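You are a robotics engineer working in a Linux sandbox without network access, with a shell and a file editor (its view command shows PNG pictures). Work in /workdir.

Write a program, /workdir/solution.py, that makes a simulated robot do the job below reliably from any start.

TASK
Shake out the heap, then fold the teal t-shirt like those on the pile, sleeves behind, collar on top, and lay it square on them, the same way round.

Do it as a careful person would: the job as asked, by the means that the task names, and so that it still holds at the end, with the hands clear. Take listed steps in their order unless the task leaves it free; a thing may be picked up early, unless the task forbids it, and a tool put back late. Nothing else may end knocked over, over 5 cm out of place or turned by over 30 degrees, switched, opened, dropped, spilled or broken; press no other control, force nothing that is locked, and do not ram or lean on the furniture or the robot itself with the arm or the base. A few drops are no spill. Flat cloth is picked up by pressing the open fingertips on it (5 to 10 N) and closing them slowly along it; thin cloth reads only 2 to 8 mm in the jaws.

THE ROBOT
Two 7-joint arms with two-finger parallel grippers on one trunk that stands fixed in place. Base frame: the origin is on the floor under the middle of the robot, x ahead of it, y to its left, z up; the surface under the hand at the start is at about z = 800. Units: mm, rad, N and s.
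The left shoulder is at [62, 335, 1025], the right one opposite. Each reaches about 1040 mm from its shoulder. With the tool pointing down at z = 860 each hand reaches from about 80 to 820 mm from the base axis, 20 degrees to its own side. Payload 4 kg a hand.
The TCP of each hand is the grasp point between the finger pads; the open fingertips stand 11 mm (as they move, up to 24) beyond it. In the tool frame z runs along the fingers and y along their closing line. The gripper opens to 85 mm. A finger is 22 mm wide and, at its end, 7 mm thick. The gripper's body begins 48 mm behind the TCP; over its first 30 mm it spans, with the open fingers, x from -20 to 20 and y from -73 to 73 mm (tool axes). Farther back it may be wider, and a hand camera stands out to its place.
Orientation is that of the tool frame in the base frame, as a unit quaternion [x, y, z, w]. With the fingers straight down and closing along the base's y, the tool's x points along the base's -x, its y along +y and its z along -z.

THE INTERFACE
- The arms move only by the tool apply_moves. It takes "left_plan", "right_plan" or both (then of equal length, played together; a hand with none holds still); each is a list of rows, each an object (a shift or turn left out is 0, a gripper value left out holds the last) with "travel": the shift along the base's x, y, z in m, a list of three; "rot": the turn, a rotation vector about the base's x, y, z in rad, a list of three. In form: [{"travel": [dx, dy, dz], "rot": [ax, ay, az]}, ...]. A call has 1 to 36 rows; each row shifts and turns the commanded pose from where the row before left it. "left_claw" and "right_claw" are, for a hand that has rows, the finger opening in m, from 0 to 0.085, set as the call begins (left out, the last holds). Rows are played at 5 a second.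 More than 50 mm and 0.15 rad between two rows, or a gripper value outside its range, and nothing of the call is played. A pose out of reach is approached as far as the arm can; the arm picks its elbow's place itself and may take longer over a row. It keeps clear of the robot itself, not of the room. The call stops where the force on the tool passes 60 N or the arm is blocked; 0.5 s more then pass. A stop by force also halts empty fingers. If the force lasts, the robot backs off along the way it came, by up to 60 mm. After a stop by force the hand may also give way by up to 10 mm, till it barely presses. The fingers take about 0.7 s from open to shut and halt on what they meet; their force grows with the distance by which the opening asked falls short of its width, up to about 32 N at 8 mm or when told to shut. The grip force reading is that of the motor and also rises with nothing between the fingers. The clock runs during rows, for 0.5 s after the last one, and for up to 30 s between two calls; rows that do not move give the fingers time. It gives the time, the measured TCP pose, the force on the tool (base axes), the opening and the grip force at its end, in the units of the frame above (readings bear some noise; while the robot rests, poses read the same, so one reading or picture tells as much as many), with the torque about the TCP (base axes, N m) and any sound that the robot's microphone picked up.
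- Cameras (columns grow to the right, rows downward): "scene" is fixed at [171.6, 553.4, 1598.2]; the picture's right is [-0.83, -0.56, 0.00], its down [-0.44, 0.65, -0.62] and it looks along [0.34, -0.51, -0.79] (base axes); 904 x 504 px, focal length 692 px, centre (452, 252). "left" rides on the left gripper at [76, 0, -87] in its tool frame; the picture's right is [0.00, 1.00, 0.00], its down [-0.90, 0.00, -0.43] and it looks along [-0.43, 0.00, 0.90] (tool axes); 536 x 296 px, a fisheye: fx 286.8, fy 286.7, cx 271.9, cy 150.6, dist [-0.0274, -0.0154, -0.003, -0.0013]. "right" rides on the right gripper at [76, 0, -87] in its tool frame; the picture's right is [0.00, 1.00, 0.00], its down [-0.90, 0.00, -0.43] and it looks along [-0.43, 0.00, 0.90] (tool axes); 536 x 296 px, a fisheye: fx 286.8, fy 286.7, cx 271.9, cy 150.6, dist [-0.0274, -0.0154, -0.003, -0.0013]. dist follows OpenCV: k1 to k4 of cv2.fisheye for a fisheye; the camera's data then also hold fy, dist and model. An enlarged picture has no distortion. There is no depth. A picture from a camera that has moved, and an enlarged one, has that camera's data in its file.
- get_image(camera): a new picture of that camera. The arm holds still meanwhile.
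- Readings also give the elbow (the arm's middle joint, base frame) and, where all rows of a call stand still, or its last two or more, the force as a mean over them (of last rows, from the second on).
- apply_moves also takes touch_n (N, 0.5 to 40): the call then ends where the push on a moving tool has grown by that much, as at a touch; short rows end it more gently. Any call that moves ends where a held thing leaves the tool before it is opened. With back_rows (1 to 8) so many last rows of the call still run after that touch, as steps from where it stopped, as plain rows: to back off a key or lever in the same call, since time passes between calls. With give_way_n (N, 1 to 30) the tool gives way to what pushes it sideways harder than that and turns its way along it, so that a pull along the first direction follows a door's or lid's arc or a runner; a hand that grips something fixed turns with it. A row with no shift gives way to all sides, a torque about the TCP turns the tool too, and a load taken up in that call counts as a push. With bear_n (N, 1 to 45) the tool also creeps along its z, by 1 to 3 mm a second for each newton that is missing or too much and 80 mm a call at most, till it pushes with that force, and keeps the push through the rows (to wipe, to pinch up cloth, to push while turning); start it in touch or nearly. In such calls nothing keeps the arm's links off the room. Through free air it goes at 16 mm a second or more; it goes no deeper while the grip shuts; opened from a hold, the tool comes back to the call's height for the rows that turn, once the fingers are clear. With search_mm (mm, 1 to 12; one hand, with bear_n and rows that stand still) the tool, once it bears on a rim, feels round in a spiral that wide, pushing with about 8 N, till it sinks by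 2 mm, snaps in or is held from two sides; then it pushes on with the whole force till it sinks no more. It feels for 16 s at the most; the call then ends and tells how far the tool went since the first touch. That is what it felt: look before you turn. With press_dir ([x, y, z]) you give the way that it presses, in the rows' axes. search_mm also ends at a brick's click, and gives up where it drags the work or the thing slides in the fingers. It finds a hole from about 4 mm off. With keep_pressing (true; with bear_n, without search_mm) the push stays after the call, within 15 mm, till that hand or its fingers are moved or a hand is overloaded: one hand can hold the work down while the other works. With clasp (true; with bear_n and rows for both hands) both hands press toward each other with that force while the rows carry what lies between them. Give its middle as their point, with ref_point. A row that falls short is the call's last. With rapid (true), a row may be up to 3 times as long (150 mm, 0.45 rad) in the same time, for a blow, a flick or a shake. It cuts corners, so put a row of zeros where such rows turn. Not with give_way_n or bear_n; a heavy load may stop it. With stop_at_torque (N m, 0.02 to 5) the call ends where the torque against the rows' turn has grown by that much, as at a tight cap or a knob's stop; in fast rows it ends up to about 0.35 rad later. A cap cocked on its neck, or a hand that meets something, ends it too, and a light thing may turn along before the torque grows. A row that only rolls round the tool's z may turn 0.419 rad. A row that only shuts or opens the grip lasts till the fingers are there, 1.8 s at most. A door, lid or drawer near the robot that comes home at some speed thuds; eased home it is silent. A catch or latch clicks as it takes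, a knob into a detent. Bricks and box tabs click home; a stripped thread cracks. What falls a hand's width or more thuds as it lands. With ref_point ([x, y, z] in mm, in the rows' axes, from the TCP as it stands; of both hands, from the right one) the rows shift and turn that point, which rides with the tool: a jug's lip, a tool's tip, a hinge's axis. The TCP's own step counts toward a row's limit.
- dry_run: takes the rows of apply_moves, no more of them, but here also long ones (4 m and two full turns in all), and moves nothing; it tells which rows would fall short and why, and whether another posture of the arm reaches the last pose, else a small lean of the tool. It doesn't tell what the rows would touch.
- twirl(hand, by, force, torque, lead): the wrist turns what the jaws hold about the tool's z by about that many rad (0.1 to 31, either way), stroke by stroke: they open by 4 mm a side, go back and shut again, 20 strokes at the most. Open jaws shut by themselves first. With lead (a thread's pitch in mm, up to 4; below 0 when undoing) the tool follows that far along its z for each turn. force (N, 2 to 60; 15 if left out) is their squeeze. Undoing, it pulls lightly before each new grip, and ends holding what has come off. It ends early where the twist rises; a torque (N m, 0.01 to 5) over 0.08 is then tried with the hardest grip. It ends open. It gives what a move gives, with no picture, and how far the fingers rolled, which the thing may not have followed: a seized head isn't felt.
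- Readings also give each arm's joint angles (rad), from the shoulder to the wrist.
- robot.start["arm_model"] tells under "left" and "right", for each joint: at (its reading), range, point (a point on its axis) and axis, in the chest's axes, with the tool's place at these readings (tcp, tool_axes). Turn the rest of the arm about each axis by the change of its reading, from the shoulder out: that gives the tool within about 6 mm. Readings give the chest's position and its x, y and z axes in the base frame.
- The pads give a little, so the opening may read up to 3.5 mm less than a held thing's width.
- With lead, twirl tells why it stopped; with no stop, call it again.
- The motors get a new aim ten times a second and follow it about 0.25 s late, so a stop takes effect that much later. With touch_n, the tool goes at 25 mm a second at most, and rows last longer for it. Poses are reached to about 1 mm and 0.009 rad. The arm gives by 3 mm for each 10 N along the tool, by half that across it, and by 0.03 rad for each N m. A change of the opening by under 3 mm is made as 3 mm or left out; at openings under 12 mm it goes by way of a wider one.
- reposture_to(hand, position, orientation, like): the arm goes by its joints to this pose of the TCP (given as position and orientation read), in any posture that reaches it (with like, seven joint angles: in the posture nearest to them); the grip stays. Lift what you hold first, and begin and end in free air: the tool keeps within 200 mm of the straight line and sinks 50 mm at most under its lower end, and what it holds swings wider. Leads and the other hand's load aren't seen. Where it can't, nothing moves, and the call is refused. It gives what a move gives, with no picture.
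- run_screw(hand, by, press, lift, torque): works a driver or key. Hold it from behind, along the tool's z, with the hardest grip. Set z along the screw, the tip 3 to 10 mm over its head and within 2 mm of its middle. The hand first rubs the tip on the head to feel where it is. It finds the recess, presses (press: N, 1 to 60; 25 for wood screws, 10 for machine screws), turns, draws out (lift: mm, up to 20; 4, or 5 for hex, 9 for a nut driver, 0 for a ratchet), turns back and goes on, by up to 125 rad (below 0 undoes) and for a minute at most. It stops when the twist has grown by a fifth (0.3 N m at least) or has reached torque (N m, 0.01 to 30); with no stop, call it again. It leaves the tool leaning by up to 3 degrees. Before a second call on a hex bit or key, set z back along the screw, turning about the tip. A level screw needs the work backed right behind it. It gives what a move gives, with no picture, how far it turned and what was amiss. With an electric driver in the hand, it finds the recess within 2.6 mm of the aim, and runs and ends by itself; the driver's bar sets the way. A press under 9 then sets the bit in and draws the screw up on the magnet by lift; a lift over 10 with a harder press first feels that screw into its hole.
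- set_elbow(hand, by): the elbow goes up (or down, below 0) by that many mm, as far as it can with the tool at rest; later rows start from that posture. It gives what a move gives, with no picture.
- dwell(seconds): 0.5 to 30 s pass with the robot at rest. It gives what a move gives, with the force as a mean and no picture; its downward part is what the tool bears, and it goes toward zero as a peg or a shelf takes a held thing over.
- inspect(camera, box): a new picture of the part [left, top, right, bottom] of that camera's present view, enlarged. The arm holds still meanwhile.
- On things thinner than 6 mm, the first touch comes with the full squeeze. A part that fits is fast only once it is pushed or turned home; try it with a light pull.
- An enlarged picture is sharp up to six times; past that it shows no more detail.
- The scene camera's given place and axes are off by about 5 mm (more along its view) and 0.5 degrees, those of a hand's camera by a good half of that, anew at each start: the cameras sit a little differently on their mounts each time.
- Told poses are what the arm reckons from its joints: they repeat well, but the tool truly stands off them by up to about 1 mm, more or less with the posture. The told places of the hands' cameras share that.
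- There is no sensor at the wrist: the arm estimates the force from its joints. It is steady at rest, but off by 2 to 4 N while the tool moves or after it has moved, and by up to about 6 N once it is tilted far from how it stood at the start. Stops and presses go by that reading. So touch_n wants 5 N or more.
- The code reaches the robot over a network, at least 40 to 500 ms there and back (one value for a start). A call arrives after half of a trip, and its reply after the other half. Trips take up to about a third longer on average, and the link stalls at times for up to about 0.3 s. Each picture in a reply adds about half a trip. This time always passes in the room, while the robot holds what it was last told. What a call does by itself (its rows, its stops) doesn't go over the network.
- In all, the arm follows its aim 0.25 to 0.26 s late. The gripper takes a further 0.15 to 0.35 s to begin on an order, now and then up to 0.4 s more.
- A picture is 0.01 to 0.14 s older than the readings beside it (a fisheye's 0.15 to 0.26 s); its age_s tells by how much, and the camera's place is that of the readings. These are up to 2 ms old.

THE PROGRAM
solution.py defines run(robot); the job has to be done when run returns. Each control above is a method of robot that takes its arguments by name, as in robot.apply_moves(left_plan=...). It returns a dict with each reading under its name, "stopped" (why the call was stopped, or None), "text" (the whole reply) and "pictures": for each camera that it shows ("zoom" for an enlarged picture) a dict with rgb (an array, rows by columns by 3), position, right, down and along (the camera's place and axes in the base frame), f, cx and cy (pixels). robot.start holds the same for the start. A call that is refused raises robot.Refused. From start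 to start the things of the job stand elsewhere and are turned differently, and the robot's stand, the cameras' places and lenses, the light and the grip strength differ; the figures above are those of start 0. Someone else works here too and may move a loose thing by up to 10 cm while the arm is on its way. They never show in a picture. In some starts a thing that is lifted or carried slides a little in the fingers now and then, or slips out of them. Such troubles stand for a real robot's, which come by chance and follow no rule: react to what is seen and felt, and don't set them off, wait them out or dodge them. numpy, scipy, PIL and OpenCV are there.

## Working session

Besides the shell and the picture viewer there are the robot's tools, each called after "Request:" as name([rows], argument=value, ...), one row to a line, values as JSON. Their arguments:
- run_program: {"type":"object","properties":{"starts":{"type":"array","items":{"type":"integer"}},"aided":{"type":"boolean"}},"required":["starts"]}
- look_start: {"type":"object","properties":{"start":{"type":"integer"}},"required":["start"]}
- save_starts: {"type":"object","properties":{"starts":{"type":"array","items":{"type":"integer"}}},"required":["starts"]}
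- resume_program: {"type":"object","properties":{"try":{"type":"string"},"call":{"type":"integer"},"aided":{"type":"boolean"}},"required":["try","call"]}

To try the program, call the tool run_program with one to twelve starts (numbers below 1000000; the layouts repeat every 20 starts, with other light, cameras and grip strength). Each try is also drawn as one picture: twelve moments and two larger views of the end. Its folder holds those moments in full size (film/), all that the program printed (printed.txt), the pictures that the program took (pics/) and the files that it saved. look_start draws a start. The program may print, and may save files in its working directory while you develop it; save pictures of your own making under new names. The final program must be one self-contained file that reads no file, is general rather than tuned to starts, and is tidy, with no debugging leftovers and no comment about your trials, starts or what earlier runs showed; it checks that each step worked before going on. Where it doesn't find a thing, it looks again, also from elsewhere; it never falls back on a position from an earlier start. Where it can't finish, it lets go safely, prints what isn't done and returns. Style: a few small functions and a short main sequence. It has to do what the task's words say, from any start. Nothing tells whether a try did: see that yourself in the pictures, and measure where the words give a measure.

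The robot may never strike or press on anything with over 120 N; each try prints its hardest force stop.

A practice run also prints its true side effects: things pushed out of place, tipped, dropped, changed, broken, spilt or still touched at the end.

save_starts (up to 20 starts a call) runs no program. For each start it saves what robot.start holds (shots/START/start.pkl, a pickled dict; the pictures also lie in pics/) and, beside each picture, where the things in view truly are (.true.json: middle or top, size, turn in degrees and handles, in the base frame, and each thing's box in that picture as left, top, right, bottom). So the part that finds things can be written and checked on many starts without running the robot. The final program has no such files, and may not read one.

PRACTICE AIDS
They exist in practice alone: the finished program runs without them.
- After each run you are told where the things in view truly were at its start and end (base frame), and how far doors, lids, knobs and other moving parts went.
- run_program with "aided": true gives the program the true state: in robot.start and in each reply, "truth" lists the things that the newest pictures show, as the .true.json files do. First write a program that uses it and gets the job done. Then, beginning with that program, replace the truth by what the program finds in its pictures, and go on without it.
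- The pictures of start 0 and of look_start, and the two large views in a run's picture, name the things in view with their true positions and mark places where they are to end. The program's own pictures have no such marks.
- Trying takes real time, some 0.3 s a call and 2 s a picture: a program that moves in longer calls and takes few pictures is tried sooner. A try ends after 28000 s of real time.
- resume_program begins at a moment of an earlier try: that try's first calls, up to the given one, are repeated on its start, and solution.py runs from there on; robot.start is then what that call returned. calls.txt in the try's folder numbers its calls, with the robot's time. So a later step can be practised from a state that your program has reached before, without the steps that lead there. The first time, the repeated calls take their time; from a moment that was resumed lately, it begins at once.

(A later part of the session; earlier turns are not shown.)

View /workdir/pics/all_left.png

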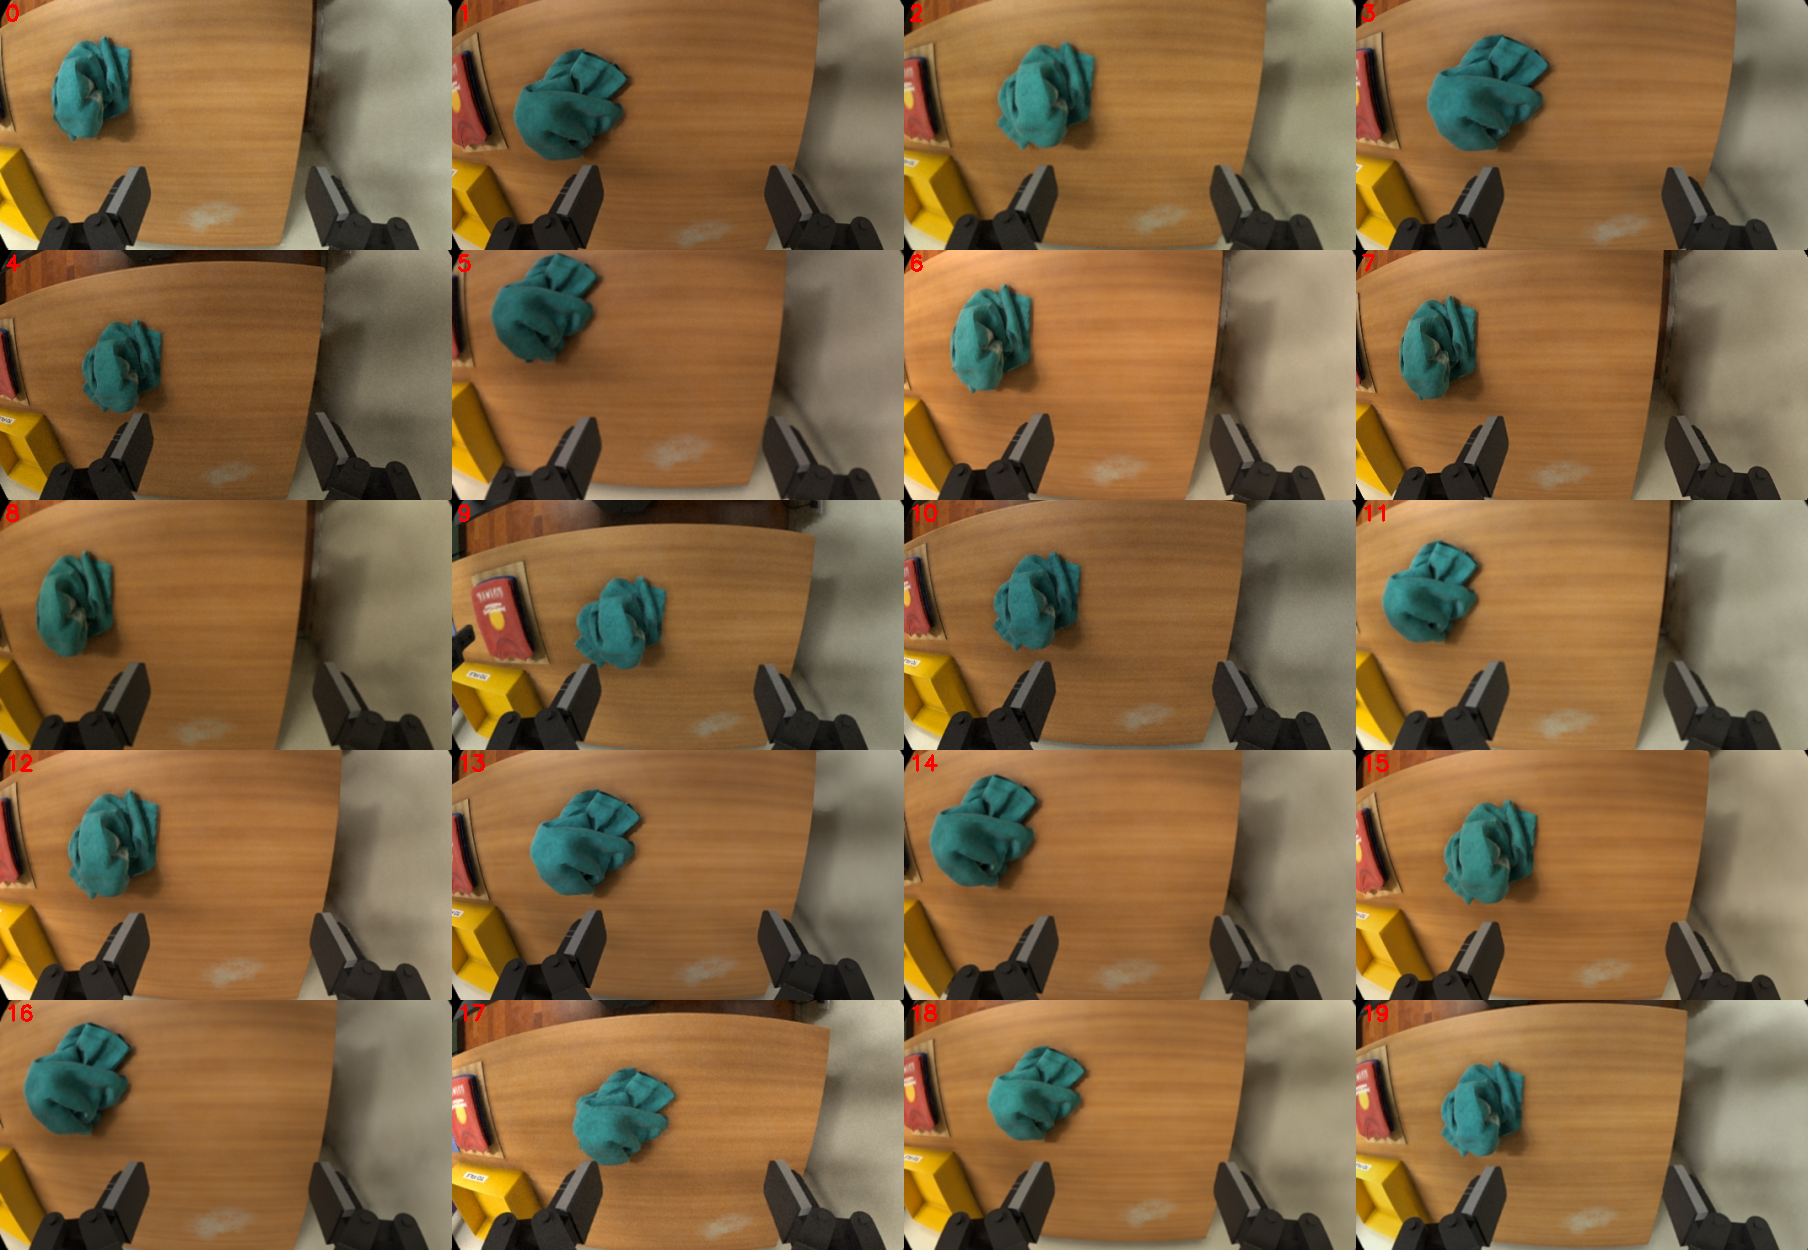

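```bash
cd /workdir; python3 - <<'E'
import cv2,numpy as np
ims=[cv2.imread(f'shots/{i}/pics/000_scene.png') for i in (3,7,8,17)]
cv2.imwrite('pics/v.png',np.vstack([np.hstack(ims[:2]),np.hstack(ims[2:])]))
E
```

```text
(no output)
```

View /workdir/pics/v.png

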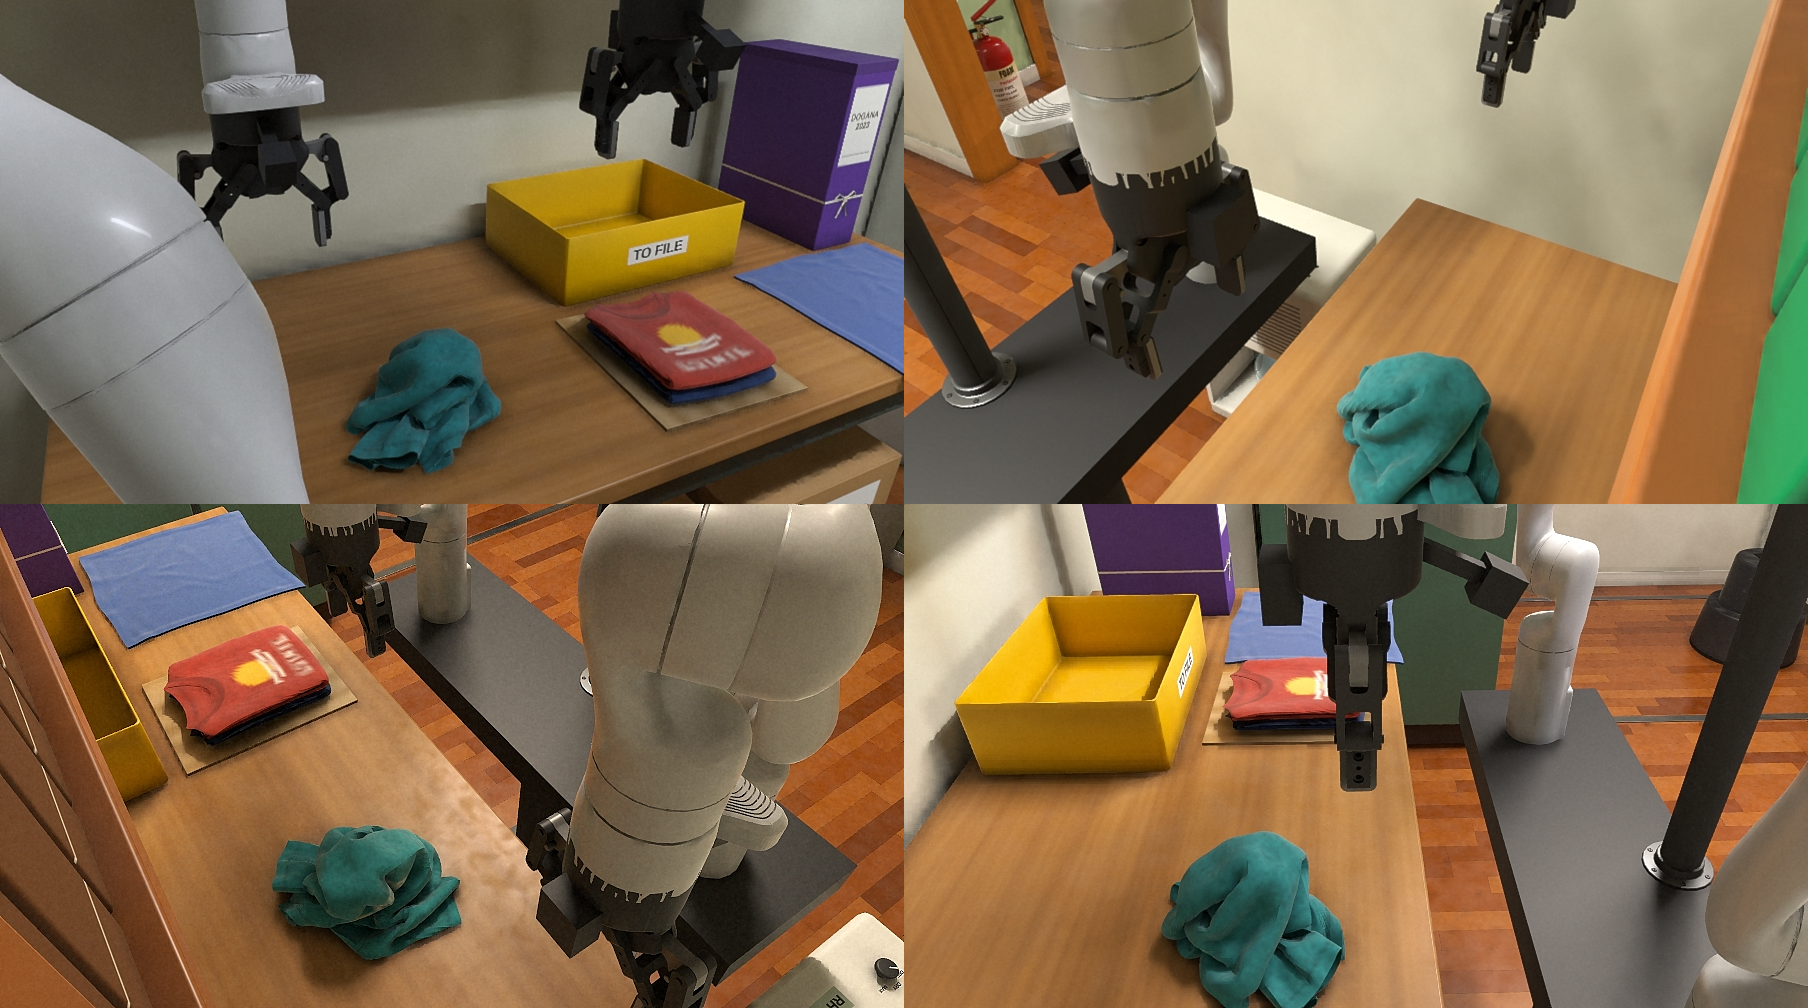

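```bash
mkdir -p /workdir/dev; cd /workdir; cat > dev/geo.py <<'E'
import numpy as np, cv2, json, pickle
def project(pic, P):
    d=np.asarray(P,float)-np.asarray(pic['position'])
    x,y,z=d@np.asarray(pic['right']),d@np.asarray(pic['down']),d@np.asarray(pic['along'])
    if pic.get('model')=='fisheye':
        r=np.hypot(x,y)+1e-9; t=np.arctan2(r,z); k=pic['dist']
        td=t*(1+k[0]*t**2+k[1]*t**4+k[2]*t**6+k[3]*t**8)
        td=np.where(t<1.3,td,50)
        return np.stack([pic['cx']+pic['f']*td*x/r,pic['cy']+pic['fy']*td*y/r],-1)
    z=np.where(z>1,z,1e-3)
    return np.stack([pic['cx']+pic['f']*x/z,pic['cy']+pic['f']*y/z],-1)
def ray(pic,uv):
    uv=np.asarray(uv,float)
    x=(uv[...,0]-pic['cx'])/pic['f']; y=(uv[...,1]-pic['cy'])/pic.get('fy',pic['f'])
    if pic.get('model')=='fisheye':
        td=np.hypot(x,y)+1e-9; t=td.copy(); k=pic['dist']
        for _ in range(12): t=td/(1+k[0]*t**2+k[1]*t**4+k[2]*t**6+k[3]*t**8)
        x,y,z=np.sin(t)*x/td,np.sin(t)*y/td,np.cos(t)
    else: z=np.ones_like(x)
    d=x[...,None]*np.asarray(pic['right'])+y[...,None]*np.asarray(pic['down'])+z[...,None]*np.asarray(pic['along'])
    return d/np.linalg.norm(d,axis=-1,keepdims=True)
def onplane(pic,uv,z=800):
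    d=ray(pic,uv); p=np.asarray(pic['position'])
    return p+d*((z-p[2])/d[...,2])[...,None]
def ortho(pic,z=800,x=(150,1000),y=(-800,800),s=1.0):
    X,Y=np.meshgrid(np.arange(x[1],x[0],-s),np.arange(y[1],y[0],-s),indexing='ij')
    uv=project(pic,np.stack([X,Y,np.full_like(X,z)],-1)).astype(np.float32)
    return cv2.remap(pic['rgb'],uv[...,0],uv[...,1],cv2.INTER_LINEAR)
def grid(im,x=(150,1000),y=(-800,800),s=1.0,step=100):
    im=im.copy()
    for gx in range(-2000,2000,step):
        r=int((x[1]-gx)/s)
        if 0<=r<im.shape[0]: cv2.line(im,(0,r),(im.shape[1],r),(255,255,255),1); cv2.putText(im,str(gx),(2,r-2),0,0.4,(255,255,0),1)
    for gy in range(-2000,2000,step):
        c=int((y[1]-gy)/s)
        if 0<=c<im.shape[1]: cv2.line(im,(c,0),(c,im.shape[0]),(255,255,255),1); cv2.putText(im,str(gy),(c+2,12),0,0.4,(255,255,0),1)
    return im
def load(path):
    p=json.load(open(path.replace('.png','.json')))
    p={k:(np.array(v) if isinstance(v,list) else v) for k,v in p.items()}
    p['rgb']=cv2.imread(path)[...,::-1].copy(); return p
def save(name,im): cv2.imwrite(name,np.ascontiguousarray(im[...,::-1]))
def tri(pics,uvs):
    A=np.zeros((3,3));b=np.zeros(3)
    for p,u in zip(pics,uvs):
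        d=ray(p,u);M=np.eye(3)-np.outer(d,d);A+=M;b+=M@p['position']
    return np.linalg.solve(A,b)
E
python3 - <<'E'
import sys; sys.path.insert(0,'dev')
from geo import *
ims=[]
for i,c in ((2,'right'),(17,'left'),(13,'right'),(3,'scene')):
    p=load(f'shots/{i}/pics/000_{c}.png')
    ims.append(grid(ortho(p,s=1.8),s=1.8))
save('pics/v.png',np.vstack([np.hstack(ims[:2]),np.hstack(ims[2:])]))
E
```

```text
(no output)
```

View /workdir/pics/v.png

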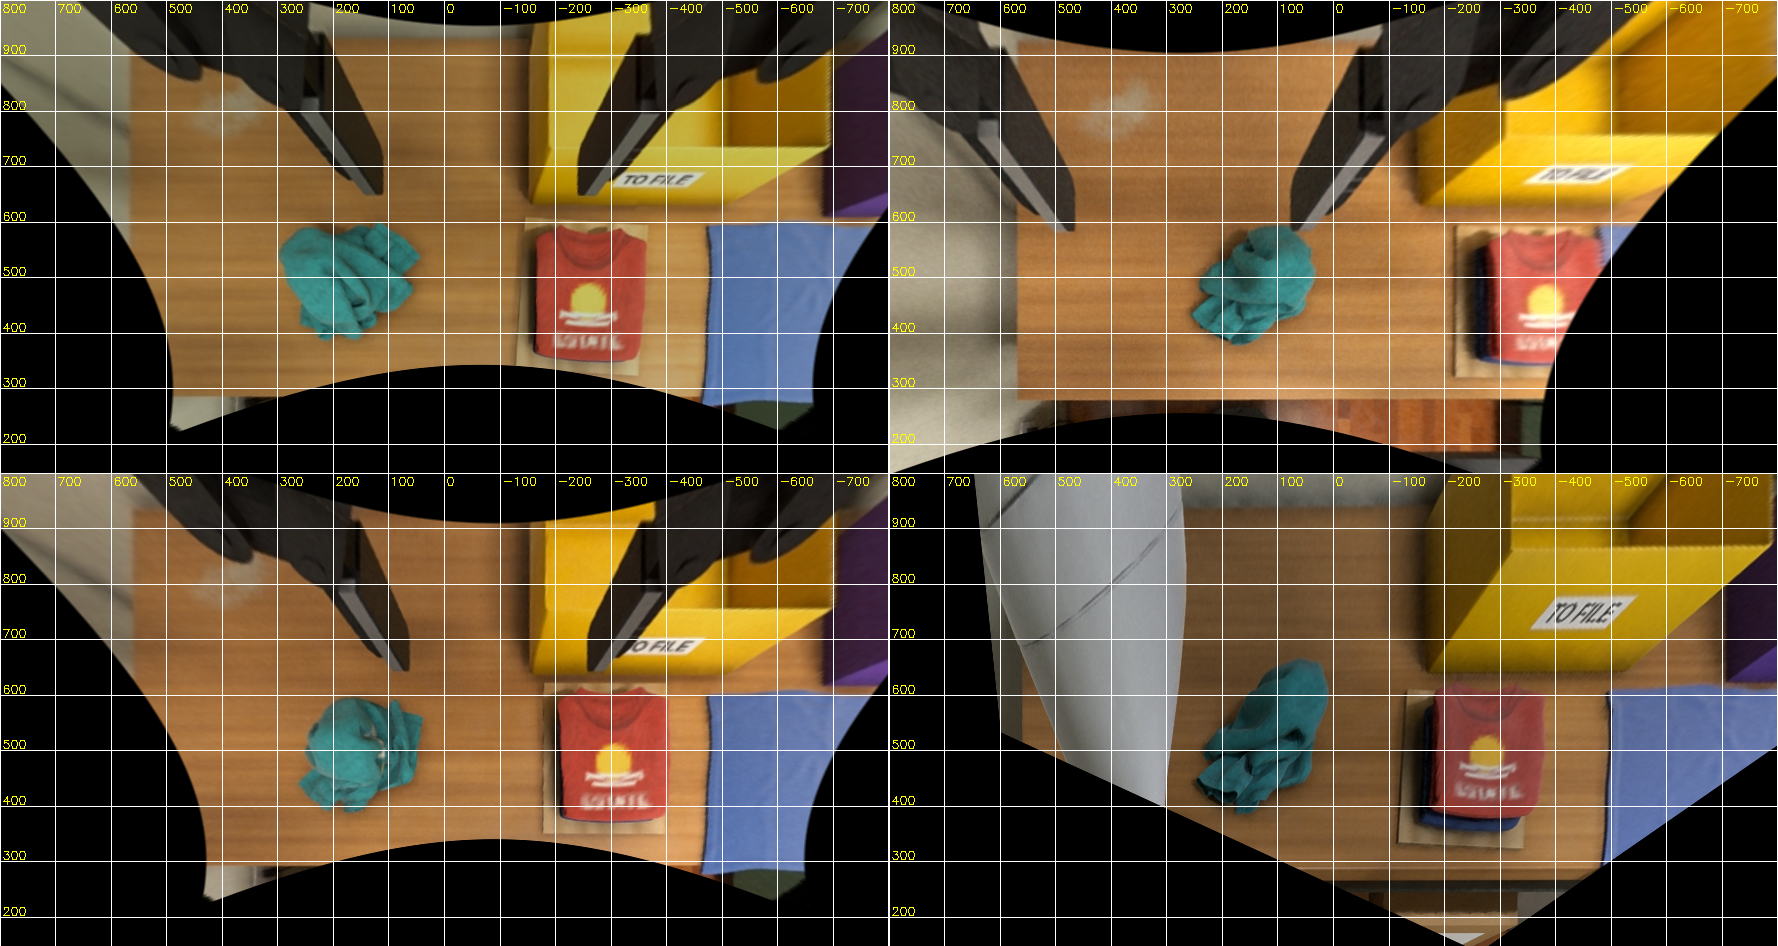

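```bash
cd /workdir; cat > dev/lib.py <<'E'
import numpy as np, cv2, time
from scipy.spatial.transform import Rotation as Rot
DOWN=Rot.from_quat([0,1,0,0])
def ori(yaw=0,pitch=0,roll=0):
    "deg; pitch>0: fingers lean toward +x (before yaw); roll>0: fingers lean toward +y"
    return Rot.from_euler('z',yaw,degrees=True)*Rot.from_euler('x',roll,degrees=True)*Rot.from_euler('y',-pitch,degrees=True)*DOWN
class B:
    def __init__(s,robot):
        s.r=robot; s.st=dict(robot.start); s.t0=time.time()
    def upd(s,rep,tag=''):
        s.st.update(rep)
        g=lambda k:np.round(s.st[k],1).tolist()
        print(f"[{tag}] t={s.st['time']:.1f} wall={time.time()-s.t0:.0f} stop={rep.get('stopped')} L{g('left_position')} f{g('left_wrist_force')} o{g('left_opening')} R{g('right_position')} f{g('right_wrist_force')} o{g('right_opening')} pics={list(rep.get('pictures',{}))}")
        return rep
    def pos(s,h): return np.array(s.st[h+'_position'],float)
    def rot(s,h): return Rot.from_quat(s.st[h+'_orientation'])
    def path(s,tag='',step=45,turn=0.14,claw=None,**kw):
        hands={h:kw.pop(h) for h in ('left','right') if h in kw}
        n=len(next(iter(hands.values())))
        cur={h:(s.pos(h),s.rot(h)) for h in hands}; rows={h:[] for h in hands}
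        for i in range(n):
            d={}
            for h in hands:
                p,q=hands[h][i]
                p=cur[h][0] if p is None else np.array(p,float); q=cur[h][1] if q is None else q
                d[h]=(p-cur[h][0],(q*cur[h][1].inv()).as_rotvec()); cur[h]=(p,q)
            k=max(1,int(np.ceil(max(max(np.linalg.norm(a)/step,np.linalg.norm(b)/turn) for a,b in d.values()))))
            for h in hands: rows[h]+=[{'travel':(d[h][0]/k/1000).tolist(),'rot':(d[h][1]/k).tolist()}]*k
        m=len(next(iter(rows.values())))
        for a in range(0,m,36):
            args={h+'_plan':rows[h][a:a+36] for h in hands}
            if claw is not None:
                for h in hands: args[h+'_claw']=(claw[h] if isinstance(claw,dict) else claw)/1000
            rep=s.upd(s.r.apply_moves(**args,**kw),tag)
            if rep['stopped']: break
        return rep
    def go(s,h,p=None,q=None,**kw): return s.path(**{h:[(p,q)]},**kw)
    def still(s,hs,n=2,claw=None,tag='still',**kw):
        args={h+'_plan':[{'travel':[0,0,0]}]*n for h in hs}
        if claw is not None:
            for h in hs: args[h+'_claw']=claw/1000
        return s.upd(s.r.apply_moves(**args,**kw),tag)
    def pic(s,c): return s.upd(s.r.get_image(camera=c),'pic')['pictures'][c]
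    def zoom(s,c,box): return s.upd(s.r.inspect(camera=c,box=box),'zoom')['pictures']['zoom']
    def truth(s):
        for t in s.st.get('truth',[]):
            if 'teal' in t['name']: print('   TRUTH',t)
E
cat > dev/e1.py <<'E'
def run(robot):
    b=B(robot)
    r=b.path(left=[([400,350,1250],ori(0,55))],right=[([400,-100,1250],ori(0,65))])
    print(r['text']); print(r.keys())
    b.pic('left'); b.pic('right')
    b.path(left=[([420,350,1250],ori(45,55))],right=[([400,-100,1450],ori(0,65))])
    b.pic('left'); z=b.zoom('right',[0,0,536,296]); print({k:(v.shape if k=='rgb' else v) for k,v in z.items()})
    b.path(left=[([490,160,1000],ori(0,0))],right=[([450,-300,1100],ori(70,50))])
    z=b.zoom('left',[170,50,370,250]); print({k:(v.shape if k=='rgb' else v) for k,v in z.items()})
    r=b.go('left',[500,170,870],claw=60)
    b.still(['left'],4,claw=0)
    b.go('left',[480,170,1350])
    b.pic('right'); b.pic('scene'); b.pic('left'); b.truth()
    b.still(['left'],4)
E
cat dev/lib.py dev/e1.py > solution.py
```

```text
(no output)
```

Request:
run_program(starts=[2], aided=true)

```text
start 2: the program ran to its end; ended at 22 s after 15 calls; force stops 0; side effects: sample tee is still touched; picture: runs/002_start2/film.png
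truly, at the start (base frame, mm): teal t-shirt middle [490.0, 159.0, 832.0], its own corners (two of the hem, then the upper outer ends) [[411.0, 155.0, 801.0], [483.0, 163.0, 801.0], [539.0, 61.0, 801.0], [435.0, 236.0, 801.0]], the middle of its top edge [574.0, 137.0, 805.0], 21% lying open; folded red t-shirt middle [468.0, -242.0, 837.0], turned -93.0 degrees; folded blue t-shirt middle [469.0, -249.0, 816.0], turned -94.0 degrees; shirt board middle [468.0, -245.0, 803.0], turned -94.0 degrees
truly, at the end (base frame, mm): teal t-shirt middle [474.0, 178.0, 1114.0], its own corners (two of the hem, then the upper outer ends) [[424.0, 143.0, 1062.0], [460.0, 171.0, 1109.0], [564.0, 161.0, 985.0], [409.0, 178.0, 983.0]], the middle of its top edge [472.0, 191.0, 1002.0], 12% lying open; folded red t-shirt middle [468.0, -242.0, 837.0], turned -93.0 degrees; folded blue t-shirt middle [469.0, -249.0, 816.0], turned -94.0 degrees; shirt board middle [468.0, -245.0, 803.0], turned -94.0 degrees; filing crate middle [767.0, -330.0, 860.0], turned -90.0 degrees; duster middle [438.0, -631.0, 803.0], its own corners [[273.0, -461.0, 801.0], [270.0, -785.0, 802.0], [593.0, -793.0, 804.0], [595.0, -470.0, 803.0]], 100% lying open
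9] f[-0.9, 2.4, -0.1] o85.3 R[400.2, -100.0, 1450.0] f[0.7, 0.3, -0.8] o85.3 pics=[]
[pic] t=5.6 wall=11 stop=None L[421.1, 350.5, 1249.9] f[-0.9, 2.4, -0.1] o85.3 R[400.2, -100.0, 1450.0] f[0.7, 0.3, -0.8] o85.3 pics=['left']
[zoom] t=5.6 wall=13 stop=None L[421.1, 350.5, 1249.9] f[-0.9, 2.4, -0.1] o85.3 R[400.2, -100.0, 1450.0] f[0.7, 0.3, -0.8] o85.3 pics=['zoom']
{'position': array([ 289.2, -100.2, 1417.8]), 'right': array([-4.0e-04,  1.0e+00,  1.6e-03]), 'down': array([-0.006 , -0.0016,  1.    ]), 'along': array([1.e+00, 4.e-04, 6.e-03]), 'f': 125.0, 'cx': 267.8, 'cy': 267.8, 'age_s': 0.196, 'rgb': (536, 536, 3)}
[] t=9.9 wall=19 stop=None L[489.7, 159.5, 999.7] f[-0.1, 0.3, -1.3] o85.3 R[449.9, -300.9, 1100.7] f[-0.4, 0.2, -0.7] o85.3 pics=[]
[zoom] t=9.9 wall=20 stop=None L[489.7, 159.5, 999.7] f[-0.1, 0.3, -1.3] o85.3 R[449.9, -300.9, 1100.7] f[-0.4, 0.2, -0.7] o85.3 pics=['zoom']
{'position': array([ 413. ,  159.9, 1086.5]), 'right': array([1.8e-03, 1.0e+00, 3.0e-04]), 'down': array([ 0.9021, -0.0018,  0.4316]), 'along': array([ 4.316e-01, -5.000e-04, -9.021e-01]), 'f': 696.9, 'cx': 273.4, 'cy': 269.6, 'age_s': 0.192, 'rgb': (536, 536, 3)}
[] t=11.3 wall=24 stop=None L[500.2, 170.6, 870.2] f[0.7, 1.7, 0.9] o60.5 R[449.9, -300.8, 1100.7] f[-0.4, 0.3, -0.4] o85.3 pics=[]
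[still] t=17.5 wall=83 stop=None L[499.7, 169.8, 870.6] f[0.9, -0.1, 0.8] o6.1 R[450.0, -300.9, 1100.8] f[-0.4, 0.3, -0.5] o85.3 pics=[]
[] t=20.4 wall=112 stop=None L[484.5, 170.1, 1244.0] f[-0.1, 0.5, -1.5] o6.1 R[450.0, -300.9, 1100.7] f[-0.4, 0.3, -0.3] o85.3 pics=[]
[pic] t=20.4 wall=114 stop=None L[484.5, 170.1, 1244.0] f[-0.1, 0.5, -1.5] o6.1 R[450.0, -300.9, 1100.7] f[-0.4, 0.3, -0.3] o85.3 pics=['right']
[pic] t=20.4 wall=117 stop=None L[484.5, 170.1, 1244.0] f[-0.1, 0.5, -1.5] o6.1 R[450.0, -300.9, 1100.7] f[-0.4, 0.3, -0.3] o85.3 pics=['scene']
[pic] t=20.4 wall=120 stop=None L[484.5, 170.1, 1244.0] f[-0.1, 0.5, -1.5] o6.1 R[450.0, -300.9, 1100.7] f[-0.4, 0.3, -0.3] o85.3 pics=['left']
   TRUTH {'name': 'teal t-shirt', 'centre': [473.0, 175.0, 1114.0], 'corners': [[386.0, 134.0, 1071.0], [472.0, 100.0, 1116.0], [575.0, 172.0, 999.0], [477.0, 256.0, 1022.0]], 'top_z': 1255.0, 'own_corners': [[424.0, 136.0, 1064.0], [459.0, 168.0, 1110.0], [563.0, 163.0, 985.0], [408.0, 167.0, 984.0]], 'lies_open': 0.12, 'neck': [469.0, 185.0, 1001.0]}
[still] t=22.2 wall=131 stop=None L[484.5, 169.9, 1243.7] f[-0.1, 0.5, -1.6] o6.1 R[450.0, -300.9, 1100.8] f[-0.5, 0.3, -0.3] o85.3 pics=[]
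```

```bash
cd /workdir; ls -R runs/002_start2; cat runs/002_start2/printed.txt | cut -c1-400 | head -50; cat runs/002_start2/calls.txt | cut -c1-300
```

```text
runs/002_start2:
calls.txt
film
film.png
pics
printed.txt
solution.py

runs/002_start2/film:
00_0s.png
01_0s.png
02_6s.png
03_6s.png
04_11s.png
05_11s.png
06_17s.png
07_17s.png
08_21s.png
09_21s.png
10_22s.png
11_22s.png

runs/002_start2/pics:
000_left.json
000_left.png
000_right.json
000_right.png
000_scene.json
000_scene.png
002_left.json
002_left.png
003_right.json
003_right.png
006_left.json
006_left.png
007_zoom.json
007_zoom.png
009_zoom.json
009_zoom.png
015_right.json
015_right.png
016_scene.json
016_scene.png
017_left.json
017_left.png
[] t=3.5 wall=3 stop=None L[399.0, 349.6, 1249.7] f[0.2, 2.0, 1.7] o85.3 R[399.4, -99.4, 1249.8] f[-0.5, 1.6, -2.5] o85.3 pics=[]
time: 3.5
left_position: [399.0, 349.6, 1249.7]
left_orientation: [0.0, 0.888, 0.001, 0.46]
left_wrist_force: [0.2, 2.0, 1.7]
left_torque: [-0.33, 0.05, -0.48]
left_opening: 85.3
left_finger_force: 0.1
left_joint angles: [-2.225, 0.653, -2.773, 1.972, 0.784, 0.988, 2.457]
left_elbow: [-109.1, 520.9, 1360.0]
right_position: [399.4, -99.4, 1249.8]
right_orientation: [0.0, 0.843, 0.002, 0.537]
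right_wrist_force: [-0.5, 1.6, -2.5]
right_torque: [0.1, -0.4, -0.09]
right_opening: 85.3
right_finger_force: 0.1
right_joint angles: [0.616, -0.192, -0.55, 1.915, 1.068, 1.105, 1.583]
right_elbow: [-3.8, -382.9, 1437.1]
left joints allow a turn about the tool's z of: [1.047, -6.283]
right joints allow a turn about the tool's z of: [6.283, -1.396]
chest position: [0.0, -0.1, 1024.8]
chest axes: [[1.0, 0.0, 0.0001], [0.0, 1.0, 0.0], [-0.0001, 0.0, 1.0]]
dict_keys(['stopped', 'text', 'time', 'left_position', 'left_orientation', 'left_wrist_force', 'left_torque', 'left_opening', 'left_finger_force', 'left_joint angles', 'left_elbow', 'right_position', 'right_orientation', 'right_wrist_force', 'right_torque', 'right_opening', 'right_finger_force', 'right_joint angles', 'right_elbow', "left joints allow a turn about the tool's z of", "right joints al
[pic] t=3.5 wall=6 stop=None L[399.0, 349.6, 1249.7] f[0.2, 2.0, 1.7] o85.3 R[399.4, -99.4, 1249.8] f[-0.5, 1.6, -2.5] o85.3 pics=['left']
[pic] t=3.5 wall=7 stop=None L[399.0, 349.6, 1249.7] f[0.2, 2.0, 1.7] o85.3 R[399.4, -99.4, 1249.8] f[-0.5, 1.6, -2.5] o85.3 pics=['right']
[] t=5.6 wall=10 stop=None L[421.1, 350.5, 1249.9] f[-0.9, 2.4, -0.1] o85.3 R[400.2, -100.0, 1450.0] f[0.7, 0.3, -0.8] o85.3 pics=[]
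[pic] t=5.6 wall=11 stop=None L[421.1, 350.5, 1249.9] f[-0.9, 2.4, -0.1] o85.3 R[400.2, -100.0, 1450.0] f[0.7, 0.3, -0.8] o85.3 pics=['left']
[zoom] t=5.6 wall=13 stop=None L[421.1, 350.5, 1249.9] f[-0.9, 2.4, -0.1] o85.3 R[400.2, -100.0, 1450.0] f[0.7, 0.3, -0.8] o85.3 pics=['zoom']
{'position': array([ 289.2, -100.2, 1417.8]), 'right': array([-4.0e-04,  1.0e+00,  1.6e-03]), 'down': array([-0.006 , -0.0016,  1.    ]), 'along': array([1.e+00, 4.e-04, 6.e-03]), 'f': 125.0, 'cx': 267.8, 'cy': 267.8, 'age_s': 0.196, 'rgb': (536, 536, 3)}
[] t=9.9 wall=19 stop=None L[489.7, 159.5, 999.7] f[-0.1, 0.3, -1.3] o85.3 R[449.9, -300.9, 1100.7] f[-0.4, 0.2, -0.7] o85.3 pics=[]
[zoom] t=9.9 wall=20 stop=None L[489.7, 159.5, 999.7] f[-0.1, 0.3, -1.3] o85.3 R[449.9, -300.9, 1100.7] f[-0.4, 0.2, -0.7] o85.3 pics=['zoom']
{'position': array([ 413. ,  159.9, 1086.5]), 'right': array([1.8e-03, 1.0e+00, 3.0e-04]), 'down': array([ 0.9021, -0.0018,  0.4316]), 'along': array([ 4.316e-01, -5.000e-04, -9.021e-01]), 'f': 696.9, 'cx': 273.4, 'cy': 269.6, 'age_s': 0.192, 'rgb': (536, 536, 3)}
[] t=11.3 wall=24 stop=None L[500.2, 170.6, 870.2] f[0.7, 1.7, 0.9] o60.5 R[449.9, -300.8, 1100.7] f[-0.4, 0.3, -0.4] o85.3 pics=[]
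[still] t=17.5 wall=83 stop=None L[499.7, 169.8, 870.6] f[0.9, -0.1, 0.8] o6.1 R[450.0, -300.9, 1100.8] f[-0.4, 0.3, -0.5] o85.3 pics=[]
[] t=20.4 wall=112 stop=None L[484.5, 170.1, 1244.0] f[-0.1, 0.5, -1.5] o6.1 R[450.0, -300.9, 1100.7] f[-0.4, 0.3, -0.3] o85.3 pics=[]
[pic] t=20.4 wall=114 stop=None L[484.5, 170.1, 1244.0] f[-0.1, 0.5, -1.5] o6.1 R[450.0, -300.9, 1100.7] f[-0.4, 0.3, -0.3] o85.3 pics=['right']
[pic] t=20.4 wall=117 stop=None L[484.5, 170.1, 1244.0] f[-0.1, 0.5, -1.5] o6.1 R[450.0, -300.9, 1100.7] f[-0.4, 0.3, -0.3] o85.3 pics=['scene']
[pic] t=20.4 wall=120 stop=None L[484.5, 170.1, 1244.0] f[-0.1, 0.5, -1.5] o6.1 R[450.0, -300.9, 1100.7] f[-0.4, 0.3, -0.3] o85.3 pics=['left']
   TRUTH {'name': 'teal t-shirt', 'centre': [473.0, 175.0, 1114.0], 'corners': [[386.0, 134.0, 1071.0], [472.0, 100.0, 1116.0], [575.0, 172.0, 999.0], [477.0, 256.0, 1022.0]], 'top_z': 1255.0, 'own_corners': [[424.0, 136.0, 1064.0], [459.0, 168.0, 1110.0], [563.0, 163.0, 985.0], [408.0, 167.0, 984.0]], 'lies_open': 0.12, 'neck': [469.0, 185.0, 1001.0]}
[still] t=22.2 wall=131 stop=None L[484.5, 169.9, 1243.7] f[-0.1, 0.5, -1.6] o6.1 R[450.0, -300.9, 1100.8] f[-0.5, 0.3, -0.3] o85.3 pics=[]
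1 3.5 s apply_moves
2 3.6 s get_image
3 3.8 s get_image
4 5.6 s apply_moves
5 5.7 s get_image
6 5.9 s inspect
7 9.9 s apply_moves
8 10.0 s inspect
9 11.3 s apply_moves
10 17.5 s apply_moves
11 20.4 s apply_moves
12 20.5 s get_image
13 20.6 s get_image
14 20.8 s get_image
15 22.2 s apply_moves
```

View /workdir/runs/002_start2/film.png

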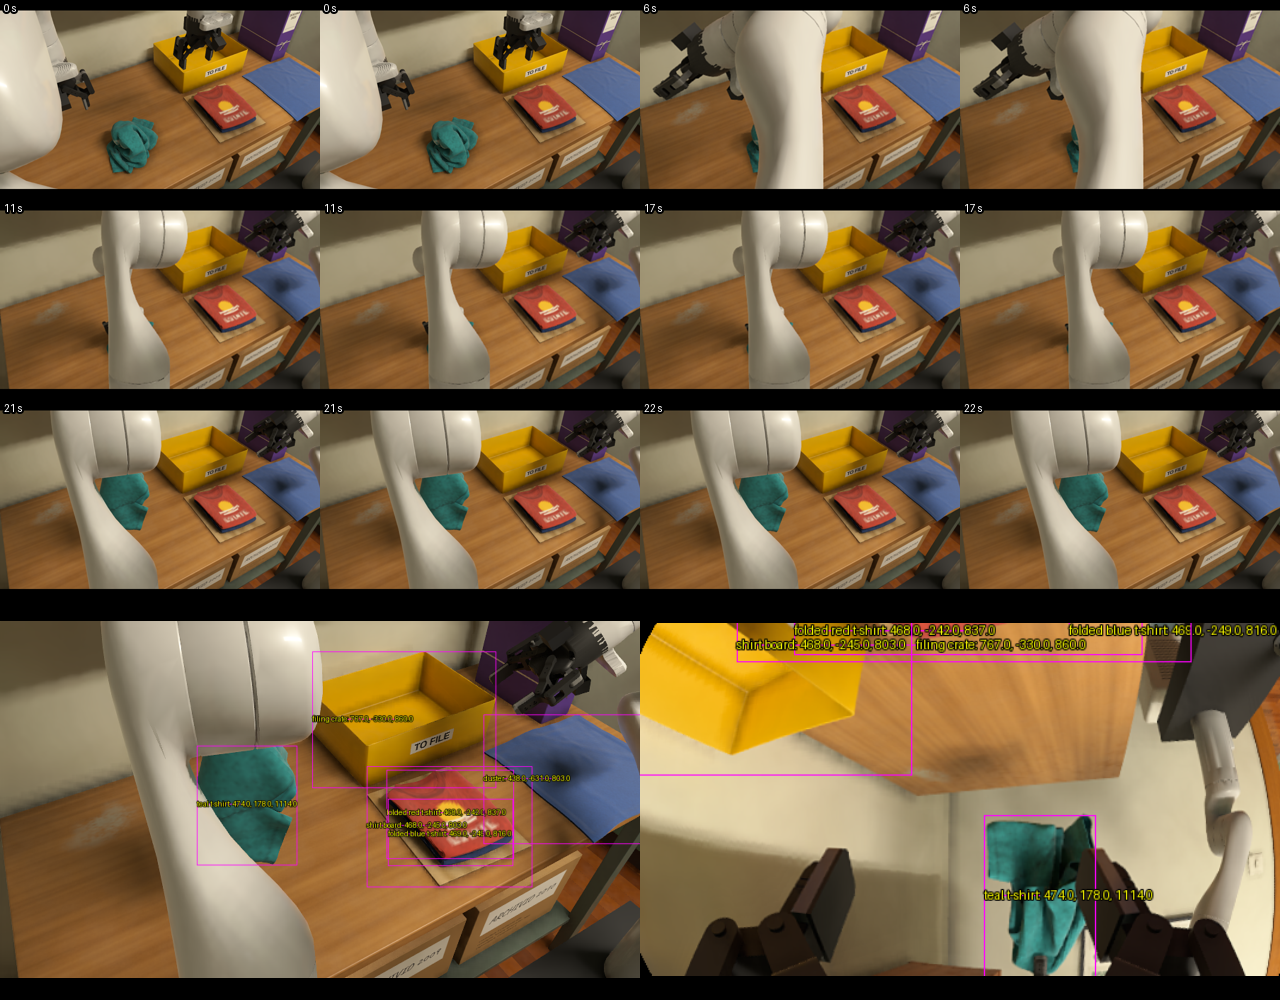

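```bash
cd /workdir; python3 - <<'E'
import cv2,numpy as np
d='runs/002_start2/pics/'
r=lambda n:cv2.imread(d+n+'.png')
a=np.hstack([r('002_left')[::-1,::-1],r('003_right')[::-1,::-1],r('006_left')[::-1,::-1]])
b=np.hstack([r('007_zoom')[::-1,::-1],r('009_zoom')[::-1,::-1],np.vstack([r('015_right')[::-1,::-1],r('017_left')[::-1,::-1][:240]])])
cv2.imwrite('pics/v.png',np.vstack([a,b]))
E
```

```text
(no output)
```

View /workdir/pics/v.png

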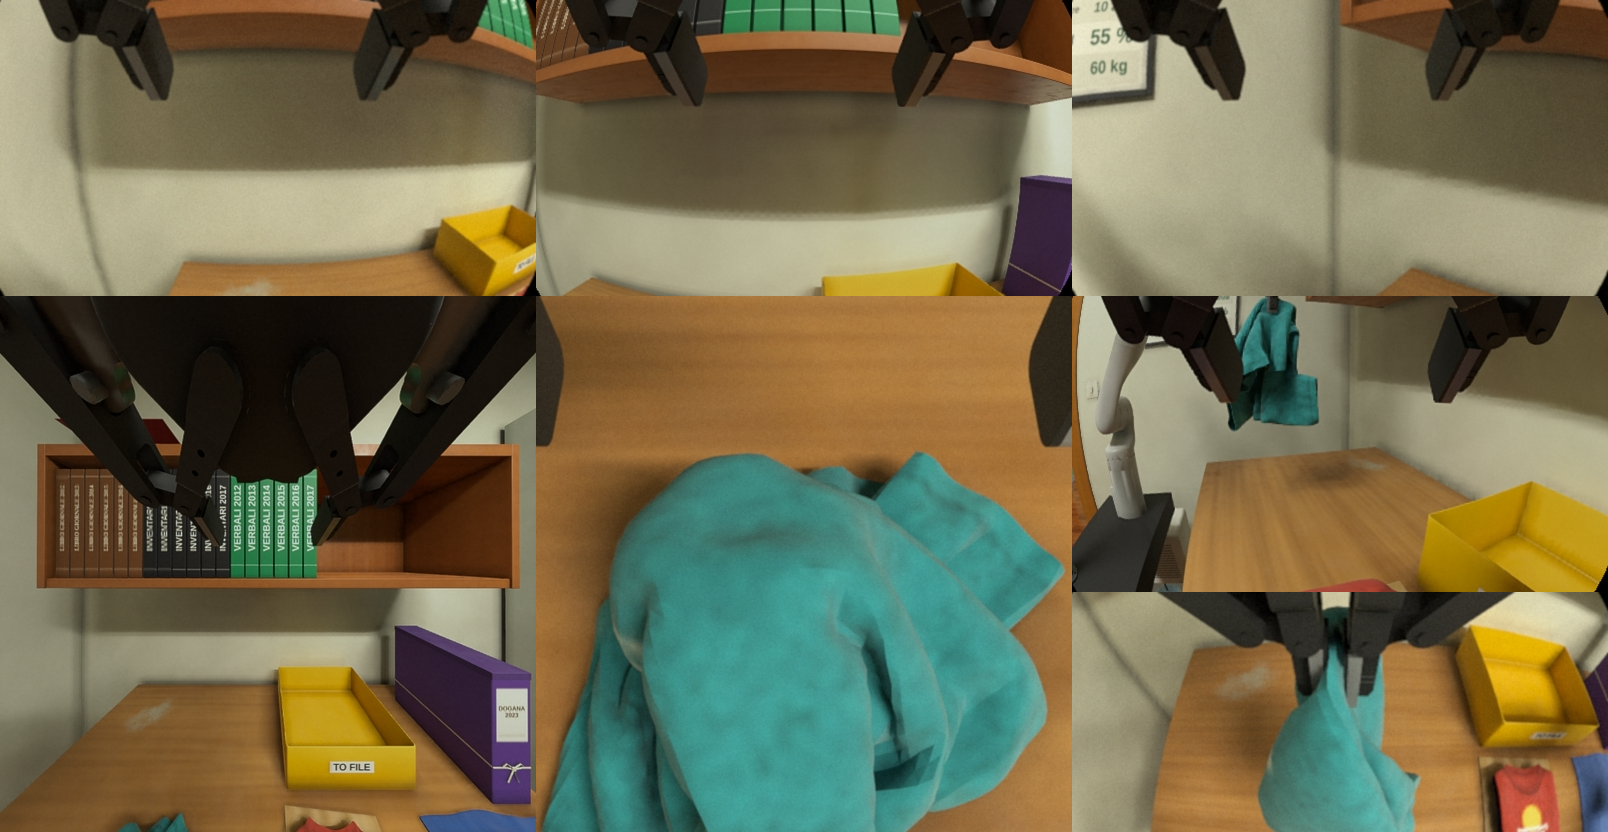

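```bash
cd /workdir; which gcc g++ cc clang tcc rustc go as ld make; pip list 2>/dev/null; lscpu | egrep "Model name|Flags" | cut -c1-600; cat > dev/kin.py <<'E'
import numpy as np, pickle
from scipy.spatial.transform import Rotation as Rot
AM=pickle.load(open('/workdir/shots/0/start.pkl','rb'))['arm_model']
CH=np.array([0,0,1024.8])
def rodr(a,t):
    K=np.array([[0,-a[2],a[1]],[a[2],0,-a[0]],[-a[1],a[0],0]]); return np.eye(3)+np.sin(t)*K+(1-np.cos(t))*K@K
def fk(h,q):
    m=AM[h]; R=np.eye(3); t=np.zeros(3); pts=[]; axs=[]
    for i in range(7):
        p=np.array(m['point'][i]); a=np.array(m['axis'][i]); a=a/np.linalg.norm(a)
        pts.append(R@p+t+CH); axs.append(R@a)
        Ri=rodr(a,q[i]-m['at'][i]); t=t+R@(p-Ri@p); R=R@Ri
    return R@np.array(m['tcp'])+t+CH, R@np.array(m['tool_axes']).T, np.array(pts), np.array(axs)
def ik(h,p,rot,q0,it=200,pull=0.02):
    q=np.array(q0,float); rg=np.array(AM[h]['range']); Rt=rot.as_matrix()
    for k in range(it):
        P,R,pts,axs=fk(h,q)
        e=np.r_[(np.array(p)-P)/300,Rot.from_matrix(Rt@R.T).as_rotvec()]
        if np.linalg.norm(e)<1e-3: break
        J=np.vstack([np.cross(axs,P-pts).T/300,axs.T])
        e=e*min(1,0.3/np.linalg.norm(e))
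        dq=J.T@np.linalg.solve(J@J.T+1e-3*np.eye(6),e)
        at=((q<=rg[:,0]+0.03)&(dq<0))|((q>=rg[:,1]-0.03)&(dq>0))
        if at.any():
            J[:,at]=0; dq=J.T@np.linalg.solve(J@J.T+1e-3*np.eye(6),e)
        q=np.clip(q+dq,rg[:,0]+0.03,rg[:,1]-0.03)
    P,R,pts,axs=fk(h,q)
    return q,np.linalg.norm(P-p),np.linalg.norm(Rot.from_matrix(Rt@R.T).as_rotvec()),pts
E
python3 - <<'E'
import sys; sys.path.insert(0,'dev')
from kin import *; from lib import ori
np.set_printoptions(precision=2,suppress=True)
for h in ('left','right'):
    for q in ([0,0.3,0,1.4,0,1.44,0],[0.5,0.3,0,1.4,0,1.44,0],[0,0.3,0,1.4,0,-0.13,0]):
        P,R,pts,_=fk(h,q); print(h,q,P,R.T.round(2).tolist(),pts[3],pts[5])
E
```

```text
left [0, 0.3, 0, 1.4, 0, 1.44, 0] [ 496.51  328.7  1076.83] [[1.0, -0.0, 0.0], [-0.0, -1.0, -0.0], [0.0, 0.0, -1.0]] [ 184.26  335.35 1426.83] [ 496.09  328.83 1386.33]
left [0.5, 0.3, 0, 1.4, 0, 1.44, 0] [ 442.45  119.58 1076.83] [[0.88, -0.48, 0.0], [-0.48, -0.88, -0.0], [0.0, -0.0, -1.0]] [ 171.61  275.12 1426.83] [ 442.14  119.9  1386.33]
left [0, 0.3, 0, 1.4, 0, -0.13, 0] [ 805.59  328.65 1386.5 ] [[-0.0, -0.0, 1.0], [-0.0, -1.0, -0.0], [1.0, -0.0, 0.0]] [ 184.26  335.35 1426.83] [ 496.09  328.83 1386.33]
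right [0, 0.3, 0, 1.4, 0, 1.44, 0] [ 496.61 -328.68 1076.74] [[1.0, 0.0, 0.0], [0.0, -1.0, -0.0], [0.0, 0.0, -1.0]] [ 184.31 -335.38 1426.79] [ 496.14 -328.78 1386.23]
right [0.5, 0.3, 0, 1.4, 0, 1.44, 0] [ 442.53 -119.52 1076.74] [[0.88, 0.48, 0.0], [0.48, -0.88, -0.0], [0.0, 0.0, -1.0]] [ 171.67 -275.12 1426.79] [ 442.16 -119.83 1386.23]
right [0, 0.3, 0, 1.4, 0, -0.13, 0] [ 805.64 -328.66 1386.46] [[-0.0, 0.0, 1.0], [0.0, -1.0, 0.0], [1.0, 0.0, 0.0]] [ 184.31 -335.38 1426.79] [ 496.14 -328.78 1386.23]which: no gcc in (/usr/local/sbin:/usr/local/bin:/usr/sbin:/usr/bin:/sbin:/bin)
which: no g++ in (/usr/local/sbin:/usr/local/bin:/usr/sbin:/usr/bin:/sbin:/bin)
which: no cc in (/usr/local/sbin:/usr/local/bin:/usr/sbin:/usr/bin:/sbin:/bin)
which: no clang in (/usr/local/sbin:/usr/local/bin:/usr/sbin:/usr/bin:/sbin:/bin)
which: no tcc in (/usr/local/sbin:/usr/local/bin:/usr/sbin:/usr/bin:/sbin:/bin)
which: no rustc in (/usr/local/sbin:/usr/local/bin:/usr/sbin:/usr/bin:/sbin:/bin)
which: no go in (/usr/local/sbin:/usr/local/bin:/usr/sbin:/usr/bin:/sbin:/bin)
which: no as in (/usr/local/sbin:/usr/local/bin:/usr/sbin:/usr/bin:/sbin:/bin)
which: no ld in (/usr/local/sbin:/usr/local/bin:/usr/sbin:/usr/bin:/sbin:/bin)
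which: no make in (/usr/local/sbin:/usr/local/bin:/usr/sbin:/usr/bin:/sbin:/bin)
bash: lscpu: command not found
```

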